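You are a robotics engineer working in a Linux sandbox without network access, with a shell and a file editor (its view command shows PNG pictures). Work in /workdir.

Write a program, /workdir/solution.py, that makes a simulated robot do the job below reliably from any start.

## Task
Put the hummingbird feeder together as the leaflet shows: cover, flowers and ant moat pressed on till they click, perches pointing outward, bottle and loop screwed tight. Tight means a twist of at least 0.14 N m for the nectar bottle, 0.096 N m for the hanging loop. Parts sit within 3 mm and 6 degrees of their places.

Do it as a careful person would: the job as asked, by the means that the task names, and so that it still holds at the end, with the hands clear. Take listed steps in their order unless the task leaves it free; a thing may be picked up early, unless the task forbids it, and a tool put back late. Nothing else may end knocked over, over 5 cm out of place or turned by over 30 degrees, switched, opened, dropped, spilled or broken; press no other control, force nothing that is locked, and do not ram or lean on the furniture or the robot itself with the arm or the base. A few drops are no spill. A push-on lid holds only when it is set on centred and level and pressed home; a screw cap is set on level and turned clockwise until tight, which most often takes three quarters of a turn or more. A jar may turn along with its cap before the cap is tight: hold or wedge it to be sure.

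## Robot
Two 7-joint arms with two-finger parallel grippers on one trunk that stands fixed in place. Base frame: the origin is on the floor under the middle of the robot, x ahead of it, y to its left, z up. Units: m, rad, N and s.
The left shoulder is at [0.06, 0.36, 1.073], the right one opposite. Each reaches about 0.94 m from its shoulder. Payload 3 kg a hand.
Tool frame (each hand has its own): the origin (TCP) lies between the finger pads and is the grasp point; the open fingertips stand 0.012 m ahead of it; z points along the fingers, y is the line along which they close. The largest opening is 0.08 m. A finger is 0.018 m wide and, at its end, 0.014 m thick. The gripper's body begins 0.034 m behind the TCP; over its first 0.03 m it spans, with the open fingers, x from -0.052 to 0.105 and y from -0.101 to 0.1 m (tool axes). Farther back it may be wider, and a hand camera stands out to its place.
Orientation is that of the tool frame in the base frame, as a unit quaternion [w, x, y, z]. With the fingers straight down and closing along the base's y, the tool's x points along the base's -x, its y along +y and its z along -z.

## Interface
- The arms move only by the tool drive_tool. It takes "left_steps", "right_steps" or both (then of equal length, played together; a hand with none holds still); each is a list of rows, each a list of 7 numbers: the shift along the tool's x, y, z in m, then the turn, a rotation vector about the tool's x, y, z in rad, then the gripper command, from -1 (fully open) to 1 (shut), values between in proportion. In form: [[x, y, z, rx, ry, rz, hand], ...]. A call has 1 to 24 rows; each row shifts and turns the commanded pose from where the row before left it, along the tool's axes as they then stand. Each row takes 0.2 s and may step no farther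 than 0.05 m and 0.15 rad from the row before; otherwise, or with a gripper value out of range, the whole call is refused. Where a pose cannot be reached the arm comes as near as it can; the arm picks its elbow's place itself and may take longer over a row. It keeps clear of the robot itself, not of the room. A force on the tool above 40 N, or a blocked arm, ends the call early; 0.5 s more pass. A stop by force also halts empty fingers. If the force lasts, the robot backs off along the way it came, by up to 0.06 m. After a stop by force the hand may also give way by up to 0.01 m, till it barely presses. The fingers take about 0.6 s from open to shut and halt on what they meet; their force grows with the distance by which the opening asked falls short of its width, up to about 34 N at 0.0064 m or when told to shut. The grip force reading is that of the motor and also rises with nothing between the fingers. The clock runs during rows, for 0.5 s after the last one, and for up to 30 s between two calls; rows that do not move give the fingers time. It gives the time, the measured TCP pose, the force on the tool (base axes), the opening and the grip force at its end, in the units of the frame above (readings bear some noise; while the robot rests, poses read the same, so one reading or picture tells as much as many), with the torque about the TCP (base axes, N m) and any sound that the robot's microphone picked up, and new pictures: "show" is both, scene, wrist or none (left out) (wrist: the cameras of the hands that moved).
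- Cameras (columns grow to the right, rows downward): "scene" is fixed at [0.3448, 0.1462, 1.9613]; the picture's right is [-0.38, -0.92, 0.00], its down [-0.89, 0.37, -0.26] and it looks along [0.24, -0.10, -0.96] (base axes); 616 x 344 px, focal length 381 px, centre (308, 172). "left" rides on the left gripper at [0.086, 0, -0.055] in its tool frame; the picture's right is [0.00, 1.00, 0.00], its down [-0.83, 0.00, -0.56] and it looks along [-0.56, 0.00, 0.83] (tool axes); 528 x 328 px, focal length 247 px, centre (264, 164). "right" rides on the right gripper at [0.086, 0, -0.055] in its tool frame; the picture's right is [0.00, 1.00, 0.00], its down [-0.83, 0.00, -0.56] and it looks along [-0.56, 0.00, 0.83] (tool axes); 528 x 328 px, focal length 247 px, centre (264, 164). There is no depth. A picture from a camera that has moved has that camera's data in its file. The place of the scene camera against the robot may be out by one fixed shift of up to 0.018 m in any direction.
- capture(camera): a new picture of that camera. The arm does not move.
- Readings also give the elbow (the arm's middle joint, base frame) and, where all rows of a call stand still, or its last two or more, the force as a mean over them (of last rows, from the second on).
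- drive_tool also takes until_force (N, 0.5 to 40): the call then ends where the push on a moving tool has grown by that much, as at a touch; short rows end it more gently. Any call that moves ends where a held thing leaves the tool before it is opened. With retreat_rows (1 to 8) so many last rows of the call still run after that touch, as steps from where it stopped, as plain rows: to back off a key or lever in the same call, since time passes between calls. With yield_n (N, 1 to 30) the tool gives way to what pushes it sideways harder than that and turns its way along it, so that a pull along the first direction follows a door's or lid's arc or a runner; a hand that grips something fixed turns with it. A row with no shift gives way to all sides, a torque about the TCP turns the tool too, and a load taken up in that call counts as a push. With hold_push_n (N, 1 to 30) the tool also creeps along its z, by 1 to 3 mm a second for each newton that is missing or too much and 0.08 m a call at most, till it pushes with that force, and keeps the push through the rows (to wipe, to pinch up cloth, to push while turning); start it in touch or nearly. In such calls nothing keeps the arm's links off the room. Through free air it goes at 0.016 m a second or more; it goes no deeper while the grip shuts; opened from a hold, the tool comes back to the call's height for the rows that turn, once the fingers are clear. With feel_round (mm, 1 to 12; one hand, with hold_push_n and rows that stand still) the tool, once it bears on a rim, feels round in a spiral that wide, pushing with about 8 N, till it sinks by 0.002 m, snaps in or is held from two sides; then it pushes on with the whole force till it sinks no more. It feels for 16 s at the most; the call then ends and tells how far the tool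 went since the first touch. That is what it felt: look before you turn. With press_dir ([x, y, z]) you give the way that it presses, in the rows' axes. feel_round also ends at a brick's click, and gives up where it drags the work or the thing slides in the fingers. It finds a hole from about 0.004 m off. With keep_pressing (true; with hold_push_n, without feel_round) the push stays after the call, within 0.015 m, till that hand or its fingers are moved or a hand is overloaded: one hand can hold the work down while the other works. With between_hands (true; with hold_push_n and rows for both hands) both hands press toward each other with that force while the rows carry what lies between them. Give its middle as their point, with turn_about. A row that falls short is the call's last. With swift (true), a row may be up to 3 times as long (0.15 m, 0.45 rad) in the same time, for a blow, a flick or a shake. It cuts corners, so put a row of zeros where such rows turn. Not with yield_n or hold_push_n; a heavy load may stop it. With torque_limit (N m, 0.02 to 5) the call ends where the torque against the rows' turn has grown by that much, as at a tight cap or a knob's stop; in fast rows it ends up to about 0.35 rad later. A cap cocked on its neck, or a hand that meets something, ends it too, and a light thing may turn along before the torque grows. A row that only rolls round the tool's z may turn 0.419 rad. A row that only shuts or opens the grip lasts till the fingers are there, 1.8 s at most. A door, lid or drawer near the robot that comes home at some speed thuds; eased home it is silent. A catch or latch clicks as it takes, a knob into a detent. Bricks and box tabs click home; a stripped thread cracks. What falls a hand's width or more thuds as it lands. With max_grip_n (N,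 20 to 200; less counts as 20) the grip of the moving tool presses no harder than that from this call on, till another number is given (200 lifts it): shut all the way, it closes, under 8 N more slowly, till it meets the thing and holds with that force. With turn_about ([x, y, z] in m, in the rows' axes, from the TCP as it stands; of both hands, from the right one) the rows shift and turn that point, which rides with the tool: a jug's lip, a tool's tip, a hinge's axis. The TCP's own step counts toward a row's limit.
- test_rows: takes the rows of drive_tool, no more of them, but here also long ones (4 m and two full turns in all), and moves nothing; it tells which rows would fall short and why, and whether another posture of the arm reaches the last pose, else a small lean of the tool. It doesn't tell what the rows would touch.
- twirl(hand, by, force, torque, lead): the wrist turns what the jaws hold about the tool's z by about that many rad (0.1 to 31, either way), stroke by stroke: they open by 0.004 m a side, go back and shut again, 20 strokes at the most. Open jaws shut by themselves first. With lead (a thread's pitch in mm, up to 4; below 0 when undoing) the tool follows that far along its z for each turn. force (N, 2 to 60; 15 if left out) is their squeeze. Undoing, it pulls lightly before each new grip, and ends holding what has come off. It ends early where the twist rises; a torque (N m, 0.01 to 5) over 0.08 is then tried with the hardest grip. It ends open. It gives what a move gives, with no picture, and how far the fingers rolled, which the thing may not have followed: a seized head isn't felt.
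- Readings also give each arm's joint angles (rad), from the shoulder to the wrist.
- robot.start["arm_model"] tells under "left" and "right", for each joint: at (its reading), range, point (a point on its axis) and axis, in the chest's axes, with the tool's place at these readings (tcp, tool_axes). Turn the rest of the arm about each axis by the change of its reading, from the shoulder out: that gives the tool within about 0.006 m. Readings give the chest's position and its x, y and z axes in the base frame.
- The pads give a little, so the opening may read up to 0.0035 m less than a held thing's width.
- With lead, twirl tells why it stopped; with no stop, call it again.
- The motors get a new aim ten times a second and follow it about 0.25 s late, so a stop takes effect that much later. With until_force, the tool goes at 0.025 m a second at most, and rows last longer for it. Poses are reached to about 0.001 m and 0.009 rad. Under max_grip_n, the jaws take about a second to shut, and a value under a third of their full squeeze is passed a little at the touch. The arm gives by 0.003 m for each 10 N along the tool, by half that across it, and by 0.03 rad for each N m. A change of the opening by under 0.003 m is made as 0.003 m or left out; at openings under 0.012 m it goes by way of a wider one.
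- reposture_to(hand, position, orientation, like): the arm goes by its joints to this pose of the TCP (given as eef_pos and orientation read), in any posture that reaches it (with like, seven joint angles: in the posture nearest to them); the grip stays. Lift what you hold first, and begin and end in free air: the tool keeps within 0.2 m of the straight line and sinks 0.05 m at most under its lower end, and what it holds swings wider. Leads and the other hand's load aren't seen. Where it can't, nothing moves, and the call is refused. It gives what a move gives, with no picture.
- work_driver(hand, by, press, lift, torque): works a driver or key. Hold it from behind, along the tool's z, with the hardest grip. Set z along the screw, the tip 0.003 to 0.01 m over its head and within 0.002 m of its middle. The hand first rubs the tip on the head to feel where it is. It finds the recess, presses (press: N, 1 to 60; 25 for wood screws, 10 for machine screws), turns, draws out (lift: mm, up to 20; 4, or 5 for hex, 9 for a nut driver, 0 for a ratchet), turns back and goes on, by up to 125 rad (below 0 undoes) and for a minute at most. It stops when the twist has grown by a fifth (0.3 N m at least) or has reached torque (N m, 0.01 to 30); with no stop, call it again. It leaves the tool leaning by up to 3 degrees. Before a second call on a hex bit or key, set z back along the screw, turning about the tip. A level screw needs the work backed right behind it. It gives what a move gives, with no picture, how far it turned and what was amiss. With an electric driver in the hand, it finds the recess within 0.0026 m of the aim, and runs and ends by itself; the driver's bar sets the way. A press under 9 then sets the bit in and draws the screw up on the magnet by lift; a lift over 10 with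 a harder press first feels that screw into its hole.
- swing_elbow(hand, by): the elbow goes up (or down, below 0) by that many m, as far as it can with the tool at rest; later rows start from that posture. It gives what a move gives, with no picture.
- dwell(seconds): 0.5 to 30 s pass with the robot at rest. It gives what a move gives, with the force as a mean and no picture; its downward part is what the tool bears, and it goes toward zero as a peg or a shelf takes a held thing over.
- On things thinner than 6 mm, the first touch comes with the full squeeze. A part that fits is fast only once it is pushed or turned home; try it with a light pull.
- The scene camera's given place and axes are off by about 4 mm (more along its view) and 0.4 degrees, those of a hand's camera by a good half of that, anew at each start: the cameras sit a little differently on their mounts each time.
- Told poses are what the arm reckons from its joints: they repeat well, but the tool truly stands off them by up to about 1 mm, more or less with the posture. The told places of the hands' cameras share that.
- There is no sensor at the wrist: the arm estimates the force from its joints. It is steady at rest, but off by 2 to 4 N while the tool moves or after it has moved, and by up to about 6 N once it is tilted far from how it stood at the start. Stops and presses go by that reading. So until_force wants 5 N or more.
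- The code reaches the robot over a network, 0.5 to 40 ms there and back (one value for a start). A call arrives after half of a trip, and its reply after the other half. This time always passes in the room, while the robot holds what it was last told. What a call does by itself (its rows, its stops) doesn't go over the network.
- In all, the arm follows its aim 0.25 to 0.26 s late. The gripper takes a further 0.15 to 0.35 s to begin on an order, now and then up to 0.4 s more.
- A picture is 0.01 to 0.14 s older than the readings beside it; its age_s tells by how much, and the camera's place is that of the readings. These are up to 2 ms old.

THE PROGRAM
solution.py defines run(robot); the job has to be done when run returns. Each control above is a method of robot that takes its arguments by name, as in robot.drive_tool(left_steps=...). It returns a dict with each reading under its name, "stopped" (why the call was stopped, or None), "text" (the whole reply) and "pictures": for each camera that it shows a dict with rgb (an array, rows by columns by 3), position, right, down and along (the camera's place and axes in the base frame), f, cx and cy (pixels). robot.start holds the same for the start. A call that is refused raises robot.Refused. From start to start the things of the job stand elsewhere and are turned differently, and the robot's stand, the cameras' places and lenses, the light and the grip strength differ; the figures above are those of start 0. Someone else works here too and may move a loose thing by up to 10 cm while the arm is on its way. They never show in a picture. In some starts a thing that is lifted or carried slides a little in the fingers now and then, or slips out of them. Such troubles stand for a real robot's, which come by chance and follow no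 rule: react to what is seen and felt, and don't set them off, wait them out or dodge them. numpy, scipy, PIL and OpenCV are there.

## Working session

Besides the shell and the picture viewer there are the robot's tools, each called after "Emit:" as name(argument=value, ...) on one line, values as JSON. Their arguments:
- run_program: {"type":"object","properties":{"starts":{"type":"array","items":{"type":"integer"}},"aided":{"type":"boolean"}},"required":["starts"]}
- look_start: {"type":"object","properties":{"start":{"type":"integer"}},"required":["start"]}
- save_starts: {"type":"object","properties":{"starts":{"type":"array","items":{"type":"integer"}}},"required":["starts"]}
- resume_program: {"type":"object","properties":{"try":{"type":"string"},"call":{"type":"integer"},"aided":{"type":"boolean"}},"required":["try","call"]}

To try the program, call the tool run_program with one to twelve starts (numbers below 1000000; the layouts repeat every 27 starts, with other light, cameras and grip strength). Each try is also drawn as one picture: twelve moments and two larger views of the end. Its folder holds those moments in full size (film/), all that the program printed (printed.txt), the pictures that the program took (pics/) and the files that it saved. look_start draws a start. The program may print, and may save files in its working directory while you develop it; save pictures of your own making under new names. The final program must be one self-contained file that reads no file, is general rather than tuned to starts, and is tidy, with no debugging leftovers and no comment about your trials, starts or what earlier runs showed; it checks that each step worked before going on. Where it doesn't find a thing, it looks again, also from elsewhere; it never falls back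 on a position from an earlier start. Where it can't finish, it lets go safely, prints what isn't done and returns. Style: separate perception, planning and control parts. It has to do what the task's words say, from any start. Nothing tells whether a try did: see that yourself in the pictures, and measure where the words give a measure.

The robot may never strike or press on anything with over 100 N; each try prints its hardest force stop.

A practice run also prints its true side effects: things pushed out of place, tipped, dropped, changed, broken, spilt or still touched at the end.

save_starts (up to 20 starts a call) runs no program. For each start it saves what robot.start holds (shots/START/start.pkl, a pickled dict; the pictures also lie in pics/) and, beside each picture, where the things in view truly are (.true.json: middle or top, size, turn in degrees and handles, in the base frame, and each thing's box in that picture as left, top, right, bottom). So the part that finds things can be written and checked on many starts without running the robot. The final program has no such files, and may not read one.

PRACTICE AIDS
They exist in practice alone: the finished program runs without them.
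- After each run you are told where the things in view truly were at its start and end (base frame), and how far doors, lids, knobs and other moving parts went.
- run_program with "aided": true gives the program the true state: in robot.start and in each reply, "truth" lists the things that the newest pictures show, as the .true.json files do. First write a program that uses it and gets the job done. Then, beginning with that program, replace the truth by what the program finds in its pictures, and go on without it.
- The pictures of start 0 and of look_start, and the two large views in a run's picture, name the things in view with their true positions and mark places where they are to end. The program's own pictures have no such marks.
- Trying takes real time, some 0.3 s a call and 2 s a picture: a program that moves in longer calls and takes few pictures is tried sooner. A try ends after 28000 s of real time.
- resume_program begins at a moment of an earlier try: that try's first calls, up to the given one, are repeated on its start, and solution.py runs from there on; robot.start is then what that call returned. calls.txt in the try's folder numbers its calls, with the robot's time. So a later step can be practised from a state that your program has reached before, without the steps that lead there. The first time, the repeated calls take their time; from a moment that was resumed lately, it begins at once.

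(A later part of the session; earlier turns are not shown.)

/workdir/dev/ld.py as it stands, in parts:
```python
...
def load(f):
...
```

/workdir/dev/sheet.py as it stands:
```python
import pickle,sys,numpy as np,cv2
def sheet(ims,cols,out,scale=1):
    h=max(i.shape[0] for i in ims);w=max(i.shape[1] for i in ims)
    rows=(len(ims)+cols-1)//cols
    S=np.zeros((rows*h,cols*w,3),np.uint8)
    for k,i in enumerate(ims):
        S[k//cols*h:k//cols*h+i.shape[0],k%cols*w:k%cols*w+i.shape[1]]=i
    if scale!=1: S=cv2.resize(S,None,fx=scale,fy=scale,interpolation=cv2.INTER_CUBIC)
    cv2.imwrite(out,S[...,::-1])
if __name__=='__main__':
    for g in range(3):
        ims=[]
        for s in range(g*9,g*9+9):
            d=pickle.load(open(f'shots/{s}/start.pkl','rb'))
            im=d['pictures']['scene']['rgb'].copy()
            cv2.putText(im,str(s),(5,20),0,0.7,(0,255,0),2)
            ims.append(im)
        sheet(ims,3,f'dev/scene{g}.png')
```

View /workdir/dev/a.png

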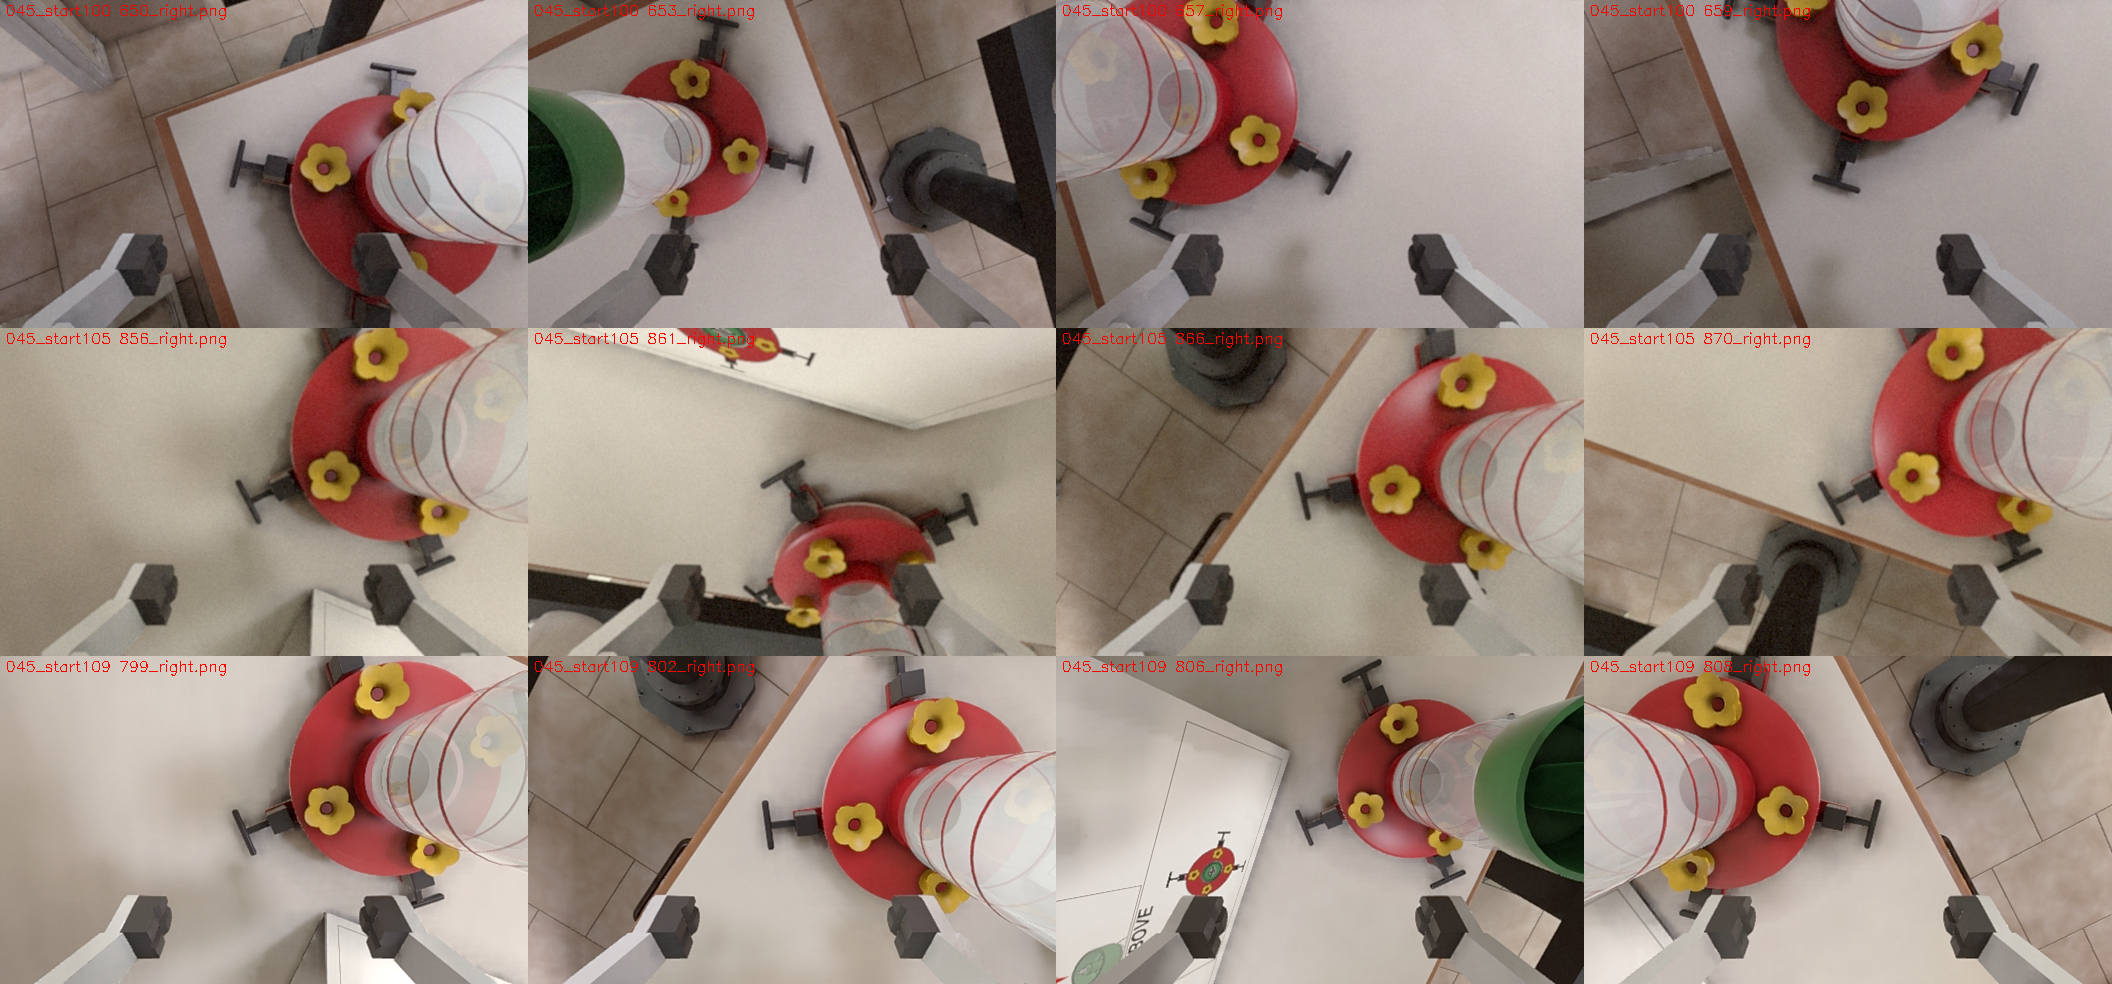

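```bash
cd /workdir/dev; cat > pics.py <<'EOF'
import sys,glob,cv2,numpy as np
from sheet import sheet
ims=[]; cols=int(sys.argv[1]); scale=float(sys.argv[2])
for a in sys.argv[3:]:
    r,sel=a.split(':')
    fs=sorted(glob.glob(f'/workdir/runs/{r}/pics/*.png'),key=lambda f:int(f.split('/')[-1].split('_')[0]))
    for x in sel.split(','):
        f=fs[int(x)] if x[0]=='-' else next(f for f in fs if int(f.split('/')[-1].split('_')[0])==int(x))
        im=cv2.imread(f)[...,::-1].copy(); im=(255*(im/255.)**0.7).astype(np.uint8); cv2.putText(im,r+' '+f.split('/')[-1],(5,15),0,0.5,(255,0,0)); ims.append(im)
sheet(ims,cols,'/workdir/dev/a.png',scale)
EOF
python pics.py 3 1.2 045_start107:547,559,571,581,583,592 045_start105:-5,-9,-13 045_start109:-5,-7,-9
```

```text
(no output)
```

View /workdir/dev/a.png

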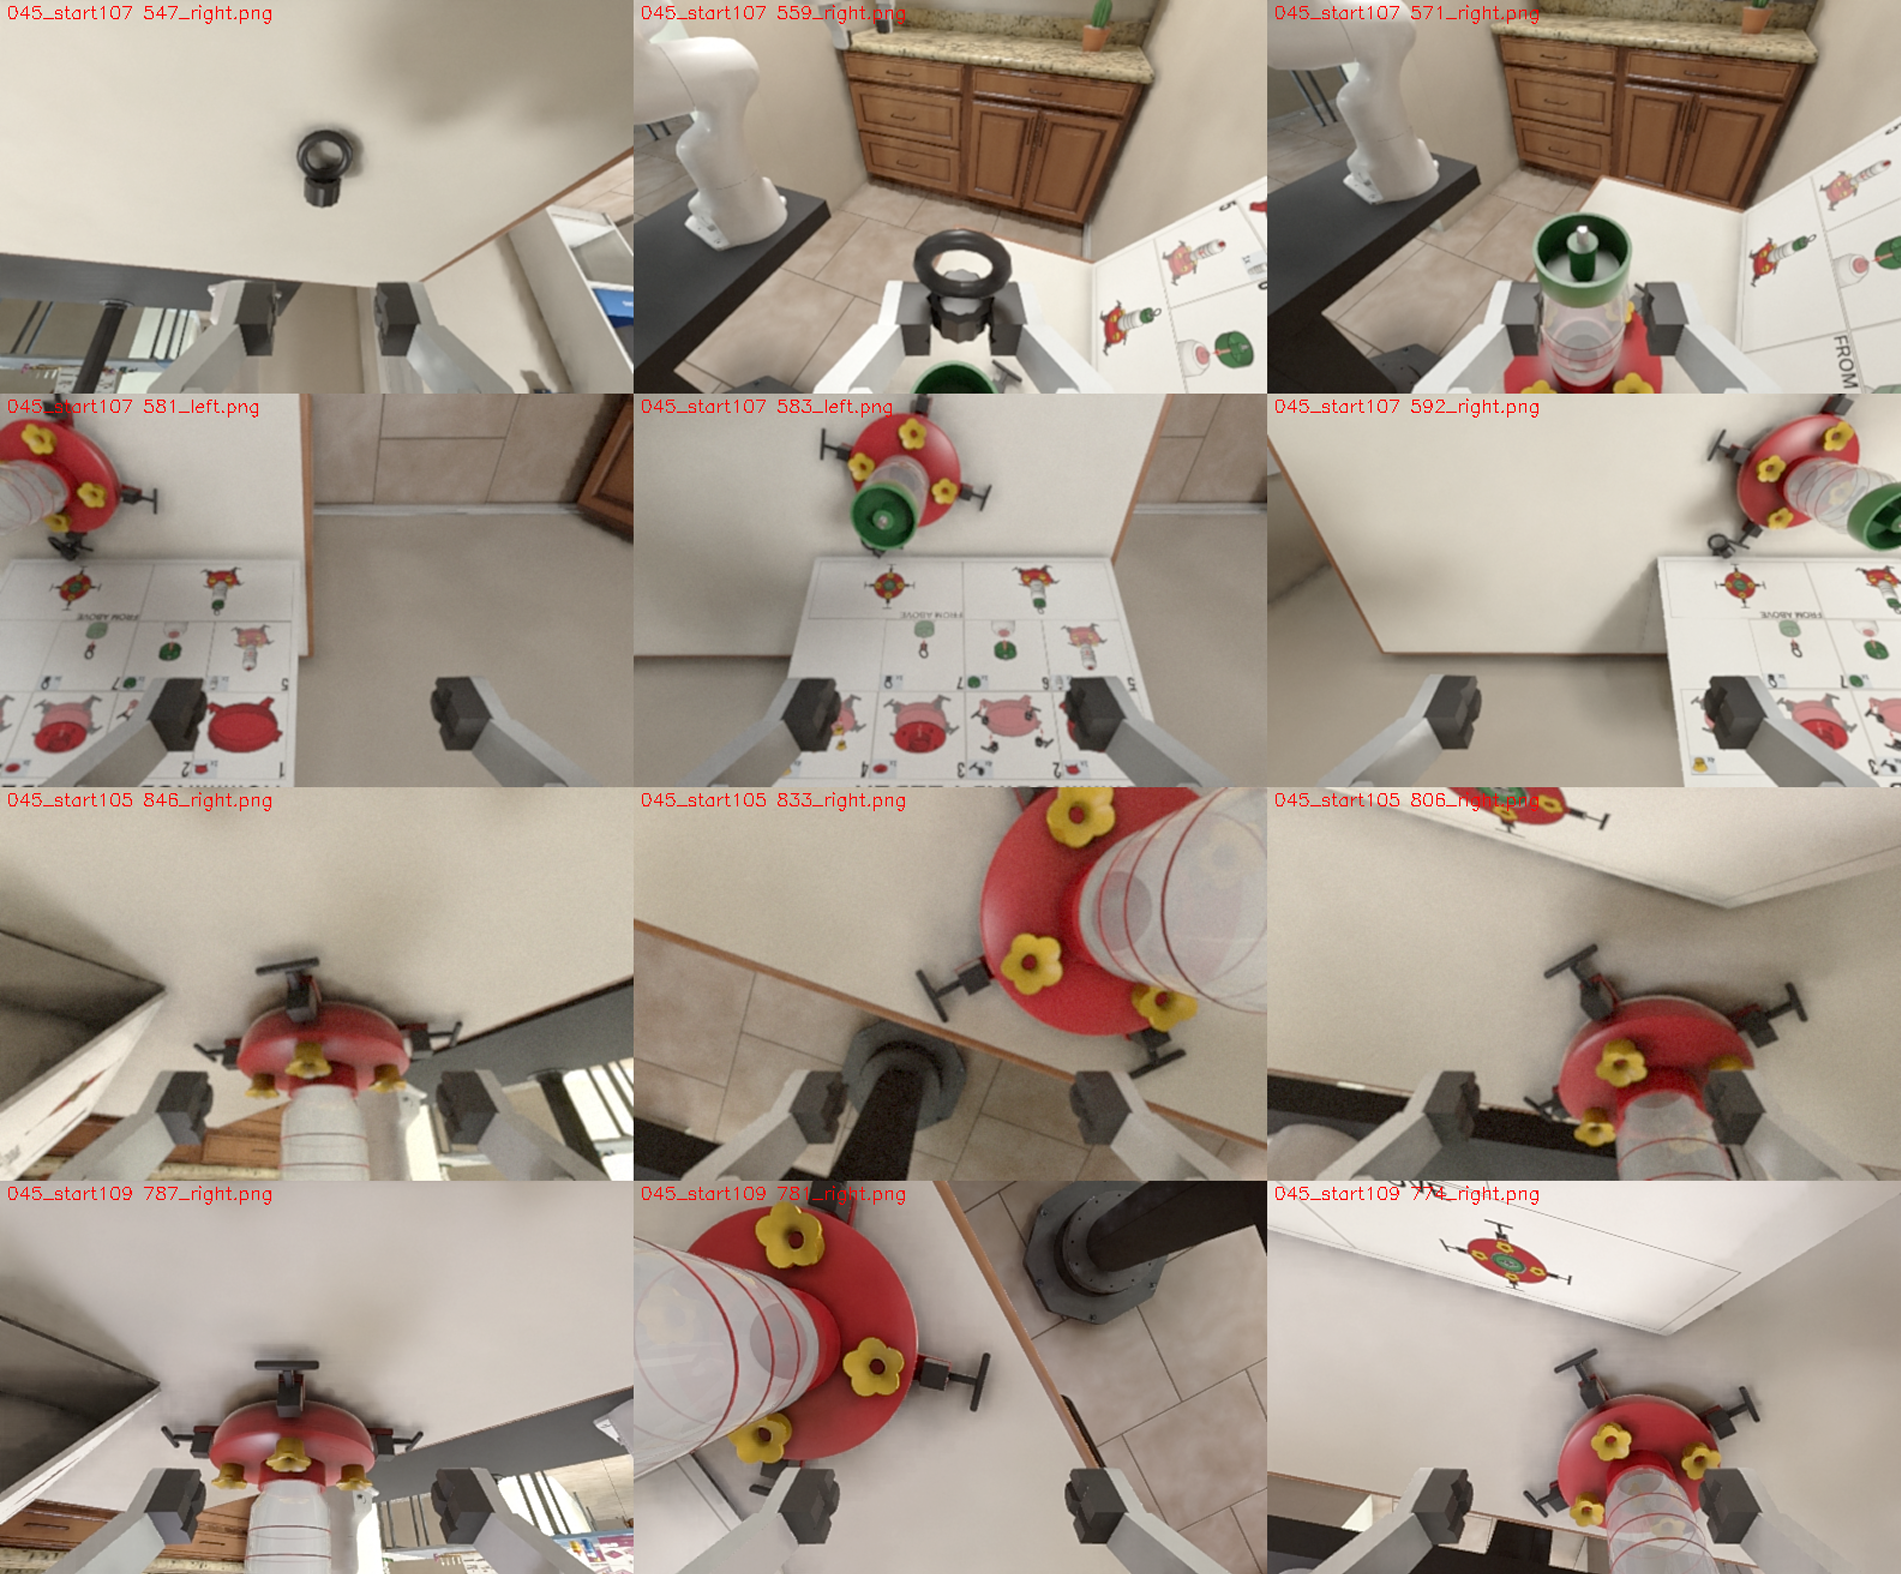

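```bash
cd /workdir/dev; cat > lastscrew.py <<'EOF'
import sys,glob,json,cv2,numpy as np
from sheet import sheet
ims=[]
for r in sys.argv[1:]:
    fs=sorted(glob.glob(f'/workdir/runs/{r}/pics/*.png'),key=lambda f:int(f.split('/')[-1].split('_')[0]))
    js=[json.load(open(f[:-3]+'json')) for f in fs]
    k=max(i for i,j in enumerate(js) if abs(j['along'][2]+0.827)<0.01 and abs(j['position'][2]-1.138)<0.006)
    for f in (fs[k],fs[k+1]):
        im=cv2.imread(f)[...,::-1].copy(); im=(255*(im/255.)**0.6).astype(np.uint8); cv2.putText(im,r+' '+f.split('/')[-1],(5,15),0,0.5,(255,0,0)); ims.append(im)
sheet(ims,2,'/workdir/dev/a.png',1.2)
EOF
python lastscrew.py 045_start105 045_start109; cat /workdir/runs/045_start107/pics/{544,559,571}_right.json; grep -h -B1 -A7 "feeder moat turn" /workdir/runs/04[34]*/log.txt | grep -h "held\|feeder moat\|press\|search " | cut -c1-125 | awk '/held/{h=$0; next} /feeder moat/{if(h!=""){print ""; print h; print $0}; on=(h!=""); h=""; next} on{printf "%s %s %s; ", $2,$3,$4}' | head -120
```

```text
{"position": [0.5718, 0.1757, 1.0996], "right": [0.6844, 0.729, 0.0066], "down": [0.5986, -0.5671, 0.5657], "along": [0.4163, -0.3832, -0.8246], "f": 246.8, "cx": 264.0, "cy": 164.0, "age_s": 0.128}{"position": [0.6801, 0.0429, 1.2323], "right": [0.9358, 0.3523, 0.0079], "down": [0.2243, -0.5784, -0.7844], "along": [-0.2717, 0.7358, -0.6203], "f": 246.8, "cx": 264.0, "cy": 164.0, "age_s": 0.131}{"position": [0.7061, 0.0028, 1.1643], "right": [0.9098, 0.415, -0.0017], "down": [0.2564, -0.5653, -0.784], "along": [-0.3263, 0.7128, -0.6208], "f": 246.8, "cx": 264.0, "cy": 164.0, "age_s": 0.119}
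[563]  held [ 1.9  1.9 -0.3] [17.3  5.4 -1.1] w 0.0184 err [ 1.2 -1.1  1.6] yaw -0.1 tilt 5/5 0.29/251 0.44/189 0.16/194
[563]  feeder moat turn 0.0 [0.6597 0.0201 1.0255] err [0.7 0.1 1. ] yaw -0.4 tilt 0/0 0.91/68
press 6 6.4; press 9 1.7; press 9 1.7; press 16 1.6; 
[433]  held [1.5 0.7 0.9] [13.1  3.  -0.9] w 0.0188 err [-0.  -1.1  2. ] yaw 0.5 tilt 3/2 0.23/223 0.26/185 0.35/202
[433]  feeder moat turn -0.0 [ 0.6575 -0.0853  1.0255] err [-0.5  0.7  1. ] yaw 0.4 tilt 0/0 0.83/53
press 6 7.4; press 9 1.8; press 9 1.8; press 16 1.8; 
[502]  held [ 1.  -0.1  0.7] [ 4.  -0.5 -0.3] w 0.0189 err [ 0.7 -0.5 -4.1] yaw -2.9 tilt 1/0 0.30/216 0.39/186 0.68/203
[502]  feeder moat turn -0.0 [ 0.759  -0.33    1.0215] err [ 1. -1. -3.] yaw 0.4 tilt 0/0 0.88/64
press 6 1.0; press 9 0.9; 
[559]  held [ 2.4 -1.3  0.2] [-13.5  -0.8   0.8] w 0.0185 err [-1.2  0.7  0.9] yaw 0.3 tilt 0/1 0.86/209 0.30/169 0.83/213
[559]  feeder moat turn 0.0 [ 0.7024 -0.0082  1.0254] err [-1.6  0.8  0.9] yaw -0.3 tilt 0/0 0.90/63
press 6 1.4; press 9 1.3; 
[572]  held [ 1.9 -1.   1.5] [-14.3   3.5   1. ] w 0.0184 err [-0.3 -0.7  0.3] yaw 0.6 tilt 4/4 0.89/217 0.23/204 0.91/213
[572]  feeder moat turn -0.0 [ 0.7195 -0.2978  1.0254] err [-0.5 -0.8  0.9] yaw -0.4 tilt 0/0 0.85/60
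press 6 0.5; press 9 0.5; 
[445]  held [ 0.8  0.3 -0.5] [ 0.5 -0.9 -0. ] w 0.0189 err [ 0.6 -1.1 -1.4] yaw 0.1 tilt 1/2 0.21/243 0.95/228 0.71/232
[445]  feeder moat turn -0.0 [ 0.6158 -0.0938  1.0235] err [ 0.8 -0.8 -1. ] yaw -0.3 tilt 0/0 1.00/59
press 6 0.3; press 9 0.1; 
[764]  held [0.8 0.1 0.2] [ 0.5 -0.5 -0.1] w 0.0189 err [-0.5  0.3 -2. ] yaw -0.1 tilt 1/1 0.24/223 0.46/194 0.26/196
[764]  feeder moat turn 0.0 [ 0.751  -0.2125  1.0234] err [ 0.  -0.5 -1.1] yaw 0.2 tilt 0/0 0.94/64
press 6 -0.1; press 9 -0.2; 
[579]  held [ 1.3  1.3 -1. ] [12.6 -2.6 -0.8] w 0.0184 err [ 0.1 -0.1 -2.5] yaw -1.4 tilt 2/3 0.25/233 0.46/157 0.27/165
[579]  feeder moat turn -0.0 [ 0.685  -0.402   1.0216] err [-0.  -1.  -2.9] yaw -0.1 tilt 0/0 0.84/69
press 6 6.7; press 9 6.7; text ['the right; search z 1.0570; press 9 1.1; 
[743]  held [2.  0.6 1.9] [15.7  4.1 -1.2] w 0.0183 err [-1.   0.3  5.8] yaw 0.4 tilt 4/4 0.26/242 0.26/188 0.29/202
[743]  feeder moat turn -0.0 [ 0.6465 -0.0055  1.0294] err [-0.5  1.5  4.9] yaw 0.5 tilt 0/0 1.00/51
press 6 2.3; press 9 2.3; press 16 2.2; 
[557]  held [ 2.  -0.3  1.1] [-15.5   4.2   1.1] w 0.0184 err [ 1.2 -0.2  0.9] yaw 0.3 tilt 4/4 0.83/200 0.29/195 0.83/198
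[557]  feeder moat turn -0.0 [ 0.665  -0.0355  1.0255] err [ 2.  -0.5  1. ] yaw -0.2 tilt 0/0 1.00/63
press 6 1.1; press 9 1.0; 
[503]  held [0.8 0.3 0.8] [ 5.3 -0.  -0.3] w 0.0189 err [-0.3  0.5  5.1] yaw -1.3 tilt 0/1 0.22/215 0.35/187 0.32/192
[503]  feeder moat turn -0.0 [ 0.5643 -0.087   1.0295] err [-0.7 -0.   5. ] yaw -0.5 tilt 0/0 1.00/53
press 6 0.9; press 9 0.9; 
[447]  held [ 0.9 -0.5  1. ] [-4.5  0.3  0.3] w 0.0188 err [-0.3 -0.3  0.9] yaw 1.5 tilt 1/1 0.23/227 0.26/185 0.93/227
[447]  feeder moat turn -0.0 [ 0.6036 -0.0672  1.0254] err [-0.4 -0.2  0.9] yaw 0.2 tilt 0/0 1.00/64
press 6 1.0; press 9 0.5; 
[599]  held [ 1.1 -1.3  0.6] [-6.4  0.6  0.4] w 0.0187 err [-0.4 -0.3 -3.9] yaw 0.8 tilt 0/0 0.14/250 0.92/215 0.94/214
[599]  feeder moat turn 0.0 [ 0.6005 -0.0557  1.0214] err [-0.5 -0.7 -3.1] yaw 0.1 tilt 0/0 0.85/53
press 6 0.6; press 9 0.6; 
[557]  held [0.6 0.2 0.4] [-1.3 -0.4  0.1] w 0.0189 err [0.9 0.2 3.1] yaw -0.2 tilt 1/1 0.24/225 0.87/223 0.79/224
[557]  feeder moat turn 0.0 [ 0.6315 -0.0905  1.0274] err [0.5 0.5 2.9] yaw -0.1 tilt 0/0 0.85/59
press 6 1.4; press 9 1.5; press 16 1.3; 
[682]  held [ 0.1 -0.1 -0.4] [13.   2.8 -0.9] w 0.0186 err [-0.5 -1.2  1.1] yaw 0.2 tilt 3/3 0.19/253 0.77/184 0.68/190
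[682]  feeder moat turn 0.0 [ 0.662  -0.0079  1.0255] err [-0.   0.1  1. ] yaw 0.1 tilt 0/0 1.00/51
press 6 6.4; press 9 1.5; press 9 1.5; press 16 1.4; 
[528]  held [ 1.7 -2.1  0.7] [-14.8   4.1   1. ] w 0.0185 err [ 0.  -1.7  1.8] yaw 0.2 tilt 4/3 0.08/226 0.82/195 0.82/199
[528]  feeder moat turn 0.0 [ 0.6241 -0.1026  1.0275] err [ 0.1 -1.6  3. ] yaw -0.0 tilt 0/0 1.00/64
press 6 0.0; press 9 -0.2; 
[709]  held [-0.1 -0.6  0.9] [-15.7   3.2   1.1] w 0.0184 err [-1.4  0.5 -1.4] yaw -0.2 tilt 3/4 0.16/228 0.73/195 0.65/197
[709]  feeder moat turn -0.0 [ 0.744  -0.3929  1.0234] err [-1.   0.1 -1.1] yaw -0.5 tilt 0/0 0.81/57
press 6 0.6; press 9 0.6; 
[680]  held [ 2.6  0.1 -0. ] [18.8  3.3 -1.3] w 0.0183 err [1.7 0.5 1.9] yaw 1.8 tilt 3/4 0.28/260 0.25/167 0.28/186
[680]  feeder moat turn 0.0 [ 0.5807 -0.5169  1.0253] err [-0.3 -1.9  0.8] yaw -0.4 tilt 0/0 0.96/57
press 6 8.5; press 9 8.5; text ['the right; search z 1.0607; press 9 2.5; press 16 2.4; 
[559]  held [ 0.1  0.3 -0.4] [ 0.9  0.1 -0. ] w 0.0188 err [-0.5  1.   1.2] yaw -0.2 tilt 0/0 0.17/238 0.88/207 0.75/203
[559]  feeder moat turn -0.0 [ 0.6524 -0.0222  1.0255] err [-0.6  1.8  1. ] yaw -0.3 tilt 0/0 1.00/42
press 6 1.5; press 9 1.6; press 16 1.5; 
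[512]  held [ 0.6 -1.4  0.7] [-2.  -0.1 -0. ] w 0.0189 err [-0.9 -1.9 -2.8] yaw 2.1 tilt 1/1 0.12/246 0.96/223 0.98/226
[512]  feeder moat turn -0.0 [ 0.5966 -0.0969  1.0214] err [-1.4  0.1 -3.1] yaw 0.1 tilt 0/0 0.87/68
press 6 7.2; press 9 7.2; text ['the right; search z 1.0565; press 9 1.3; 
[628]  held [ 1.  -0.4  0.2] [-14.5   3.7   0.9] w 0.0187 err [1.3 0.4 3.8] yaw -0.1 tilt 4/4 0.18/246 0.74/205 0.70/206
[628]  feeder moat turn 0.0 [ 0.6255 -0.0679  1.0274] err [0.5 1.1 2.9] yaw 0.3 tilt 0/0 0.86/59
press 6 2.0; press 9 1.9; press 16 1.8; 
[499]  held [ 3.1 -1.6  0.7] [-11.5   2.5   0.8] w 0.0184 err [-0.7  0.4  1.9] yaw 0.1 tilt 2/2 0.95/220 0.16/180 0.95/221
[499]  feeder moat turn 0.0 [0.656  0.0285 1.0253] err [1.  0.5 0.8] yaw 0.5 tilt 0/0 0.75/68
press 6 8.1; press 9 8.1; text ['the right; search z 1.0606; press 9 2.4; press 16 2.3; 
[480]  held [ 0.9 -0.7  0.6] [ 0.6 -0.  -0.1] w 0.019 err [-0.6 -1.3 -5.3] yaw 0.2 tilt 0/1 0.28/218 0.54/206 0.94/212
[480]  feeder moat turn 0.0 [0.6642 0.0796 1.0194] err [ 1.2 -1.4 -5.1] yaw 0.4 tilt 0/0 0.78/67
press 6 6.6; press 9 6.5; text ['the right; search z 1.0540; press 9 0.7; 
```

View /workdir/dev/a.png

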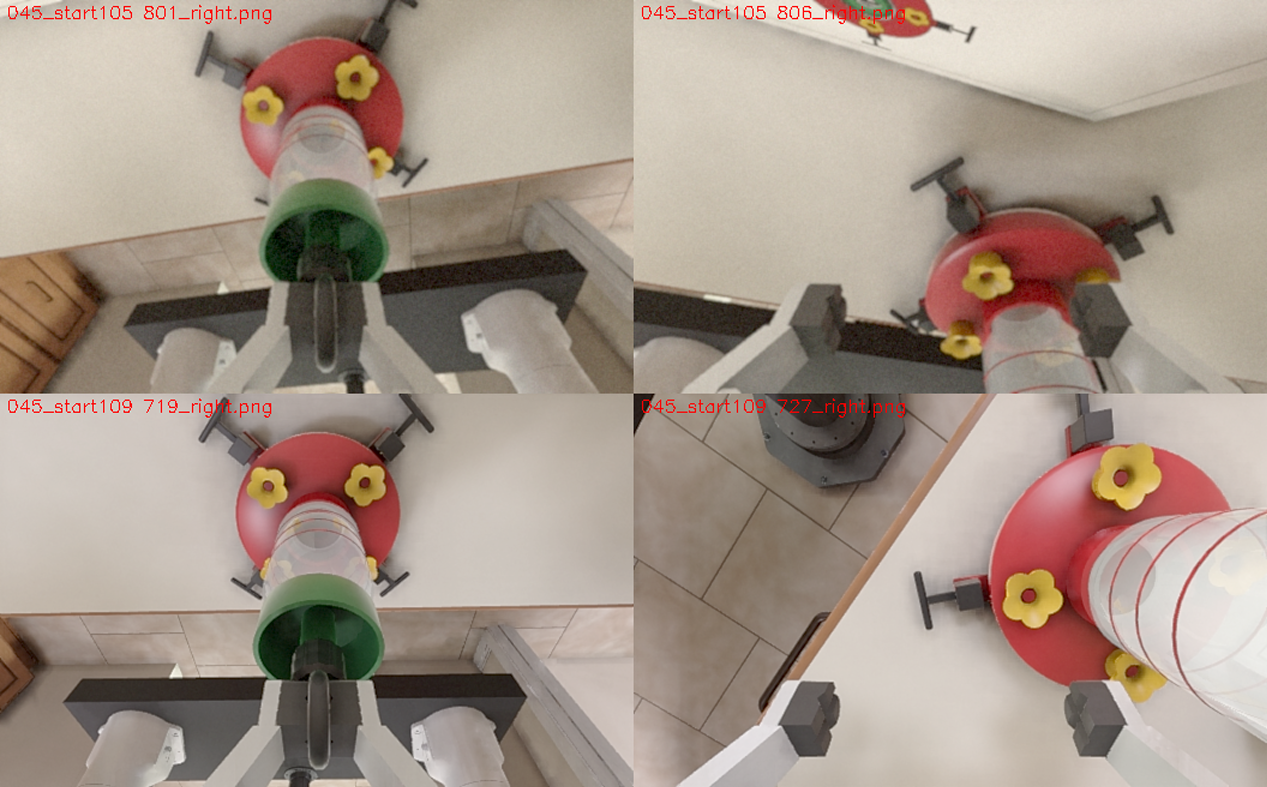

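```bash
cd /workdir; cmp solution.py dev/solution_045.py && echo same; wc solution.py; ls dev/src; python -c "import ast;ast.parse(open('solution.py').read());print('parses')"; grep -n "open(\|pickle\|truth\|np.load\|imwrite\|\.save" solution.py | head
```

```text
same
  2427  15090 130054 solution.py
00_geometry.py
10_parts.py
20_perception.py
30_planning.py
40_control.py
50_job.py
parses
```

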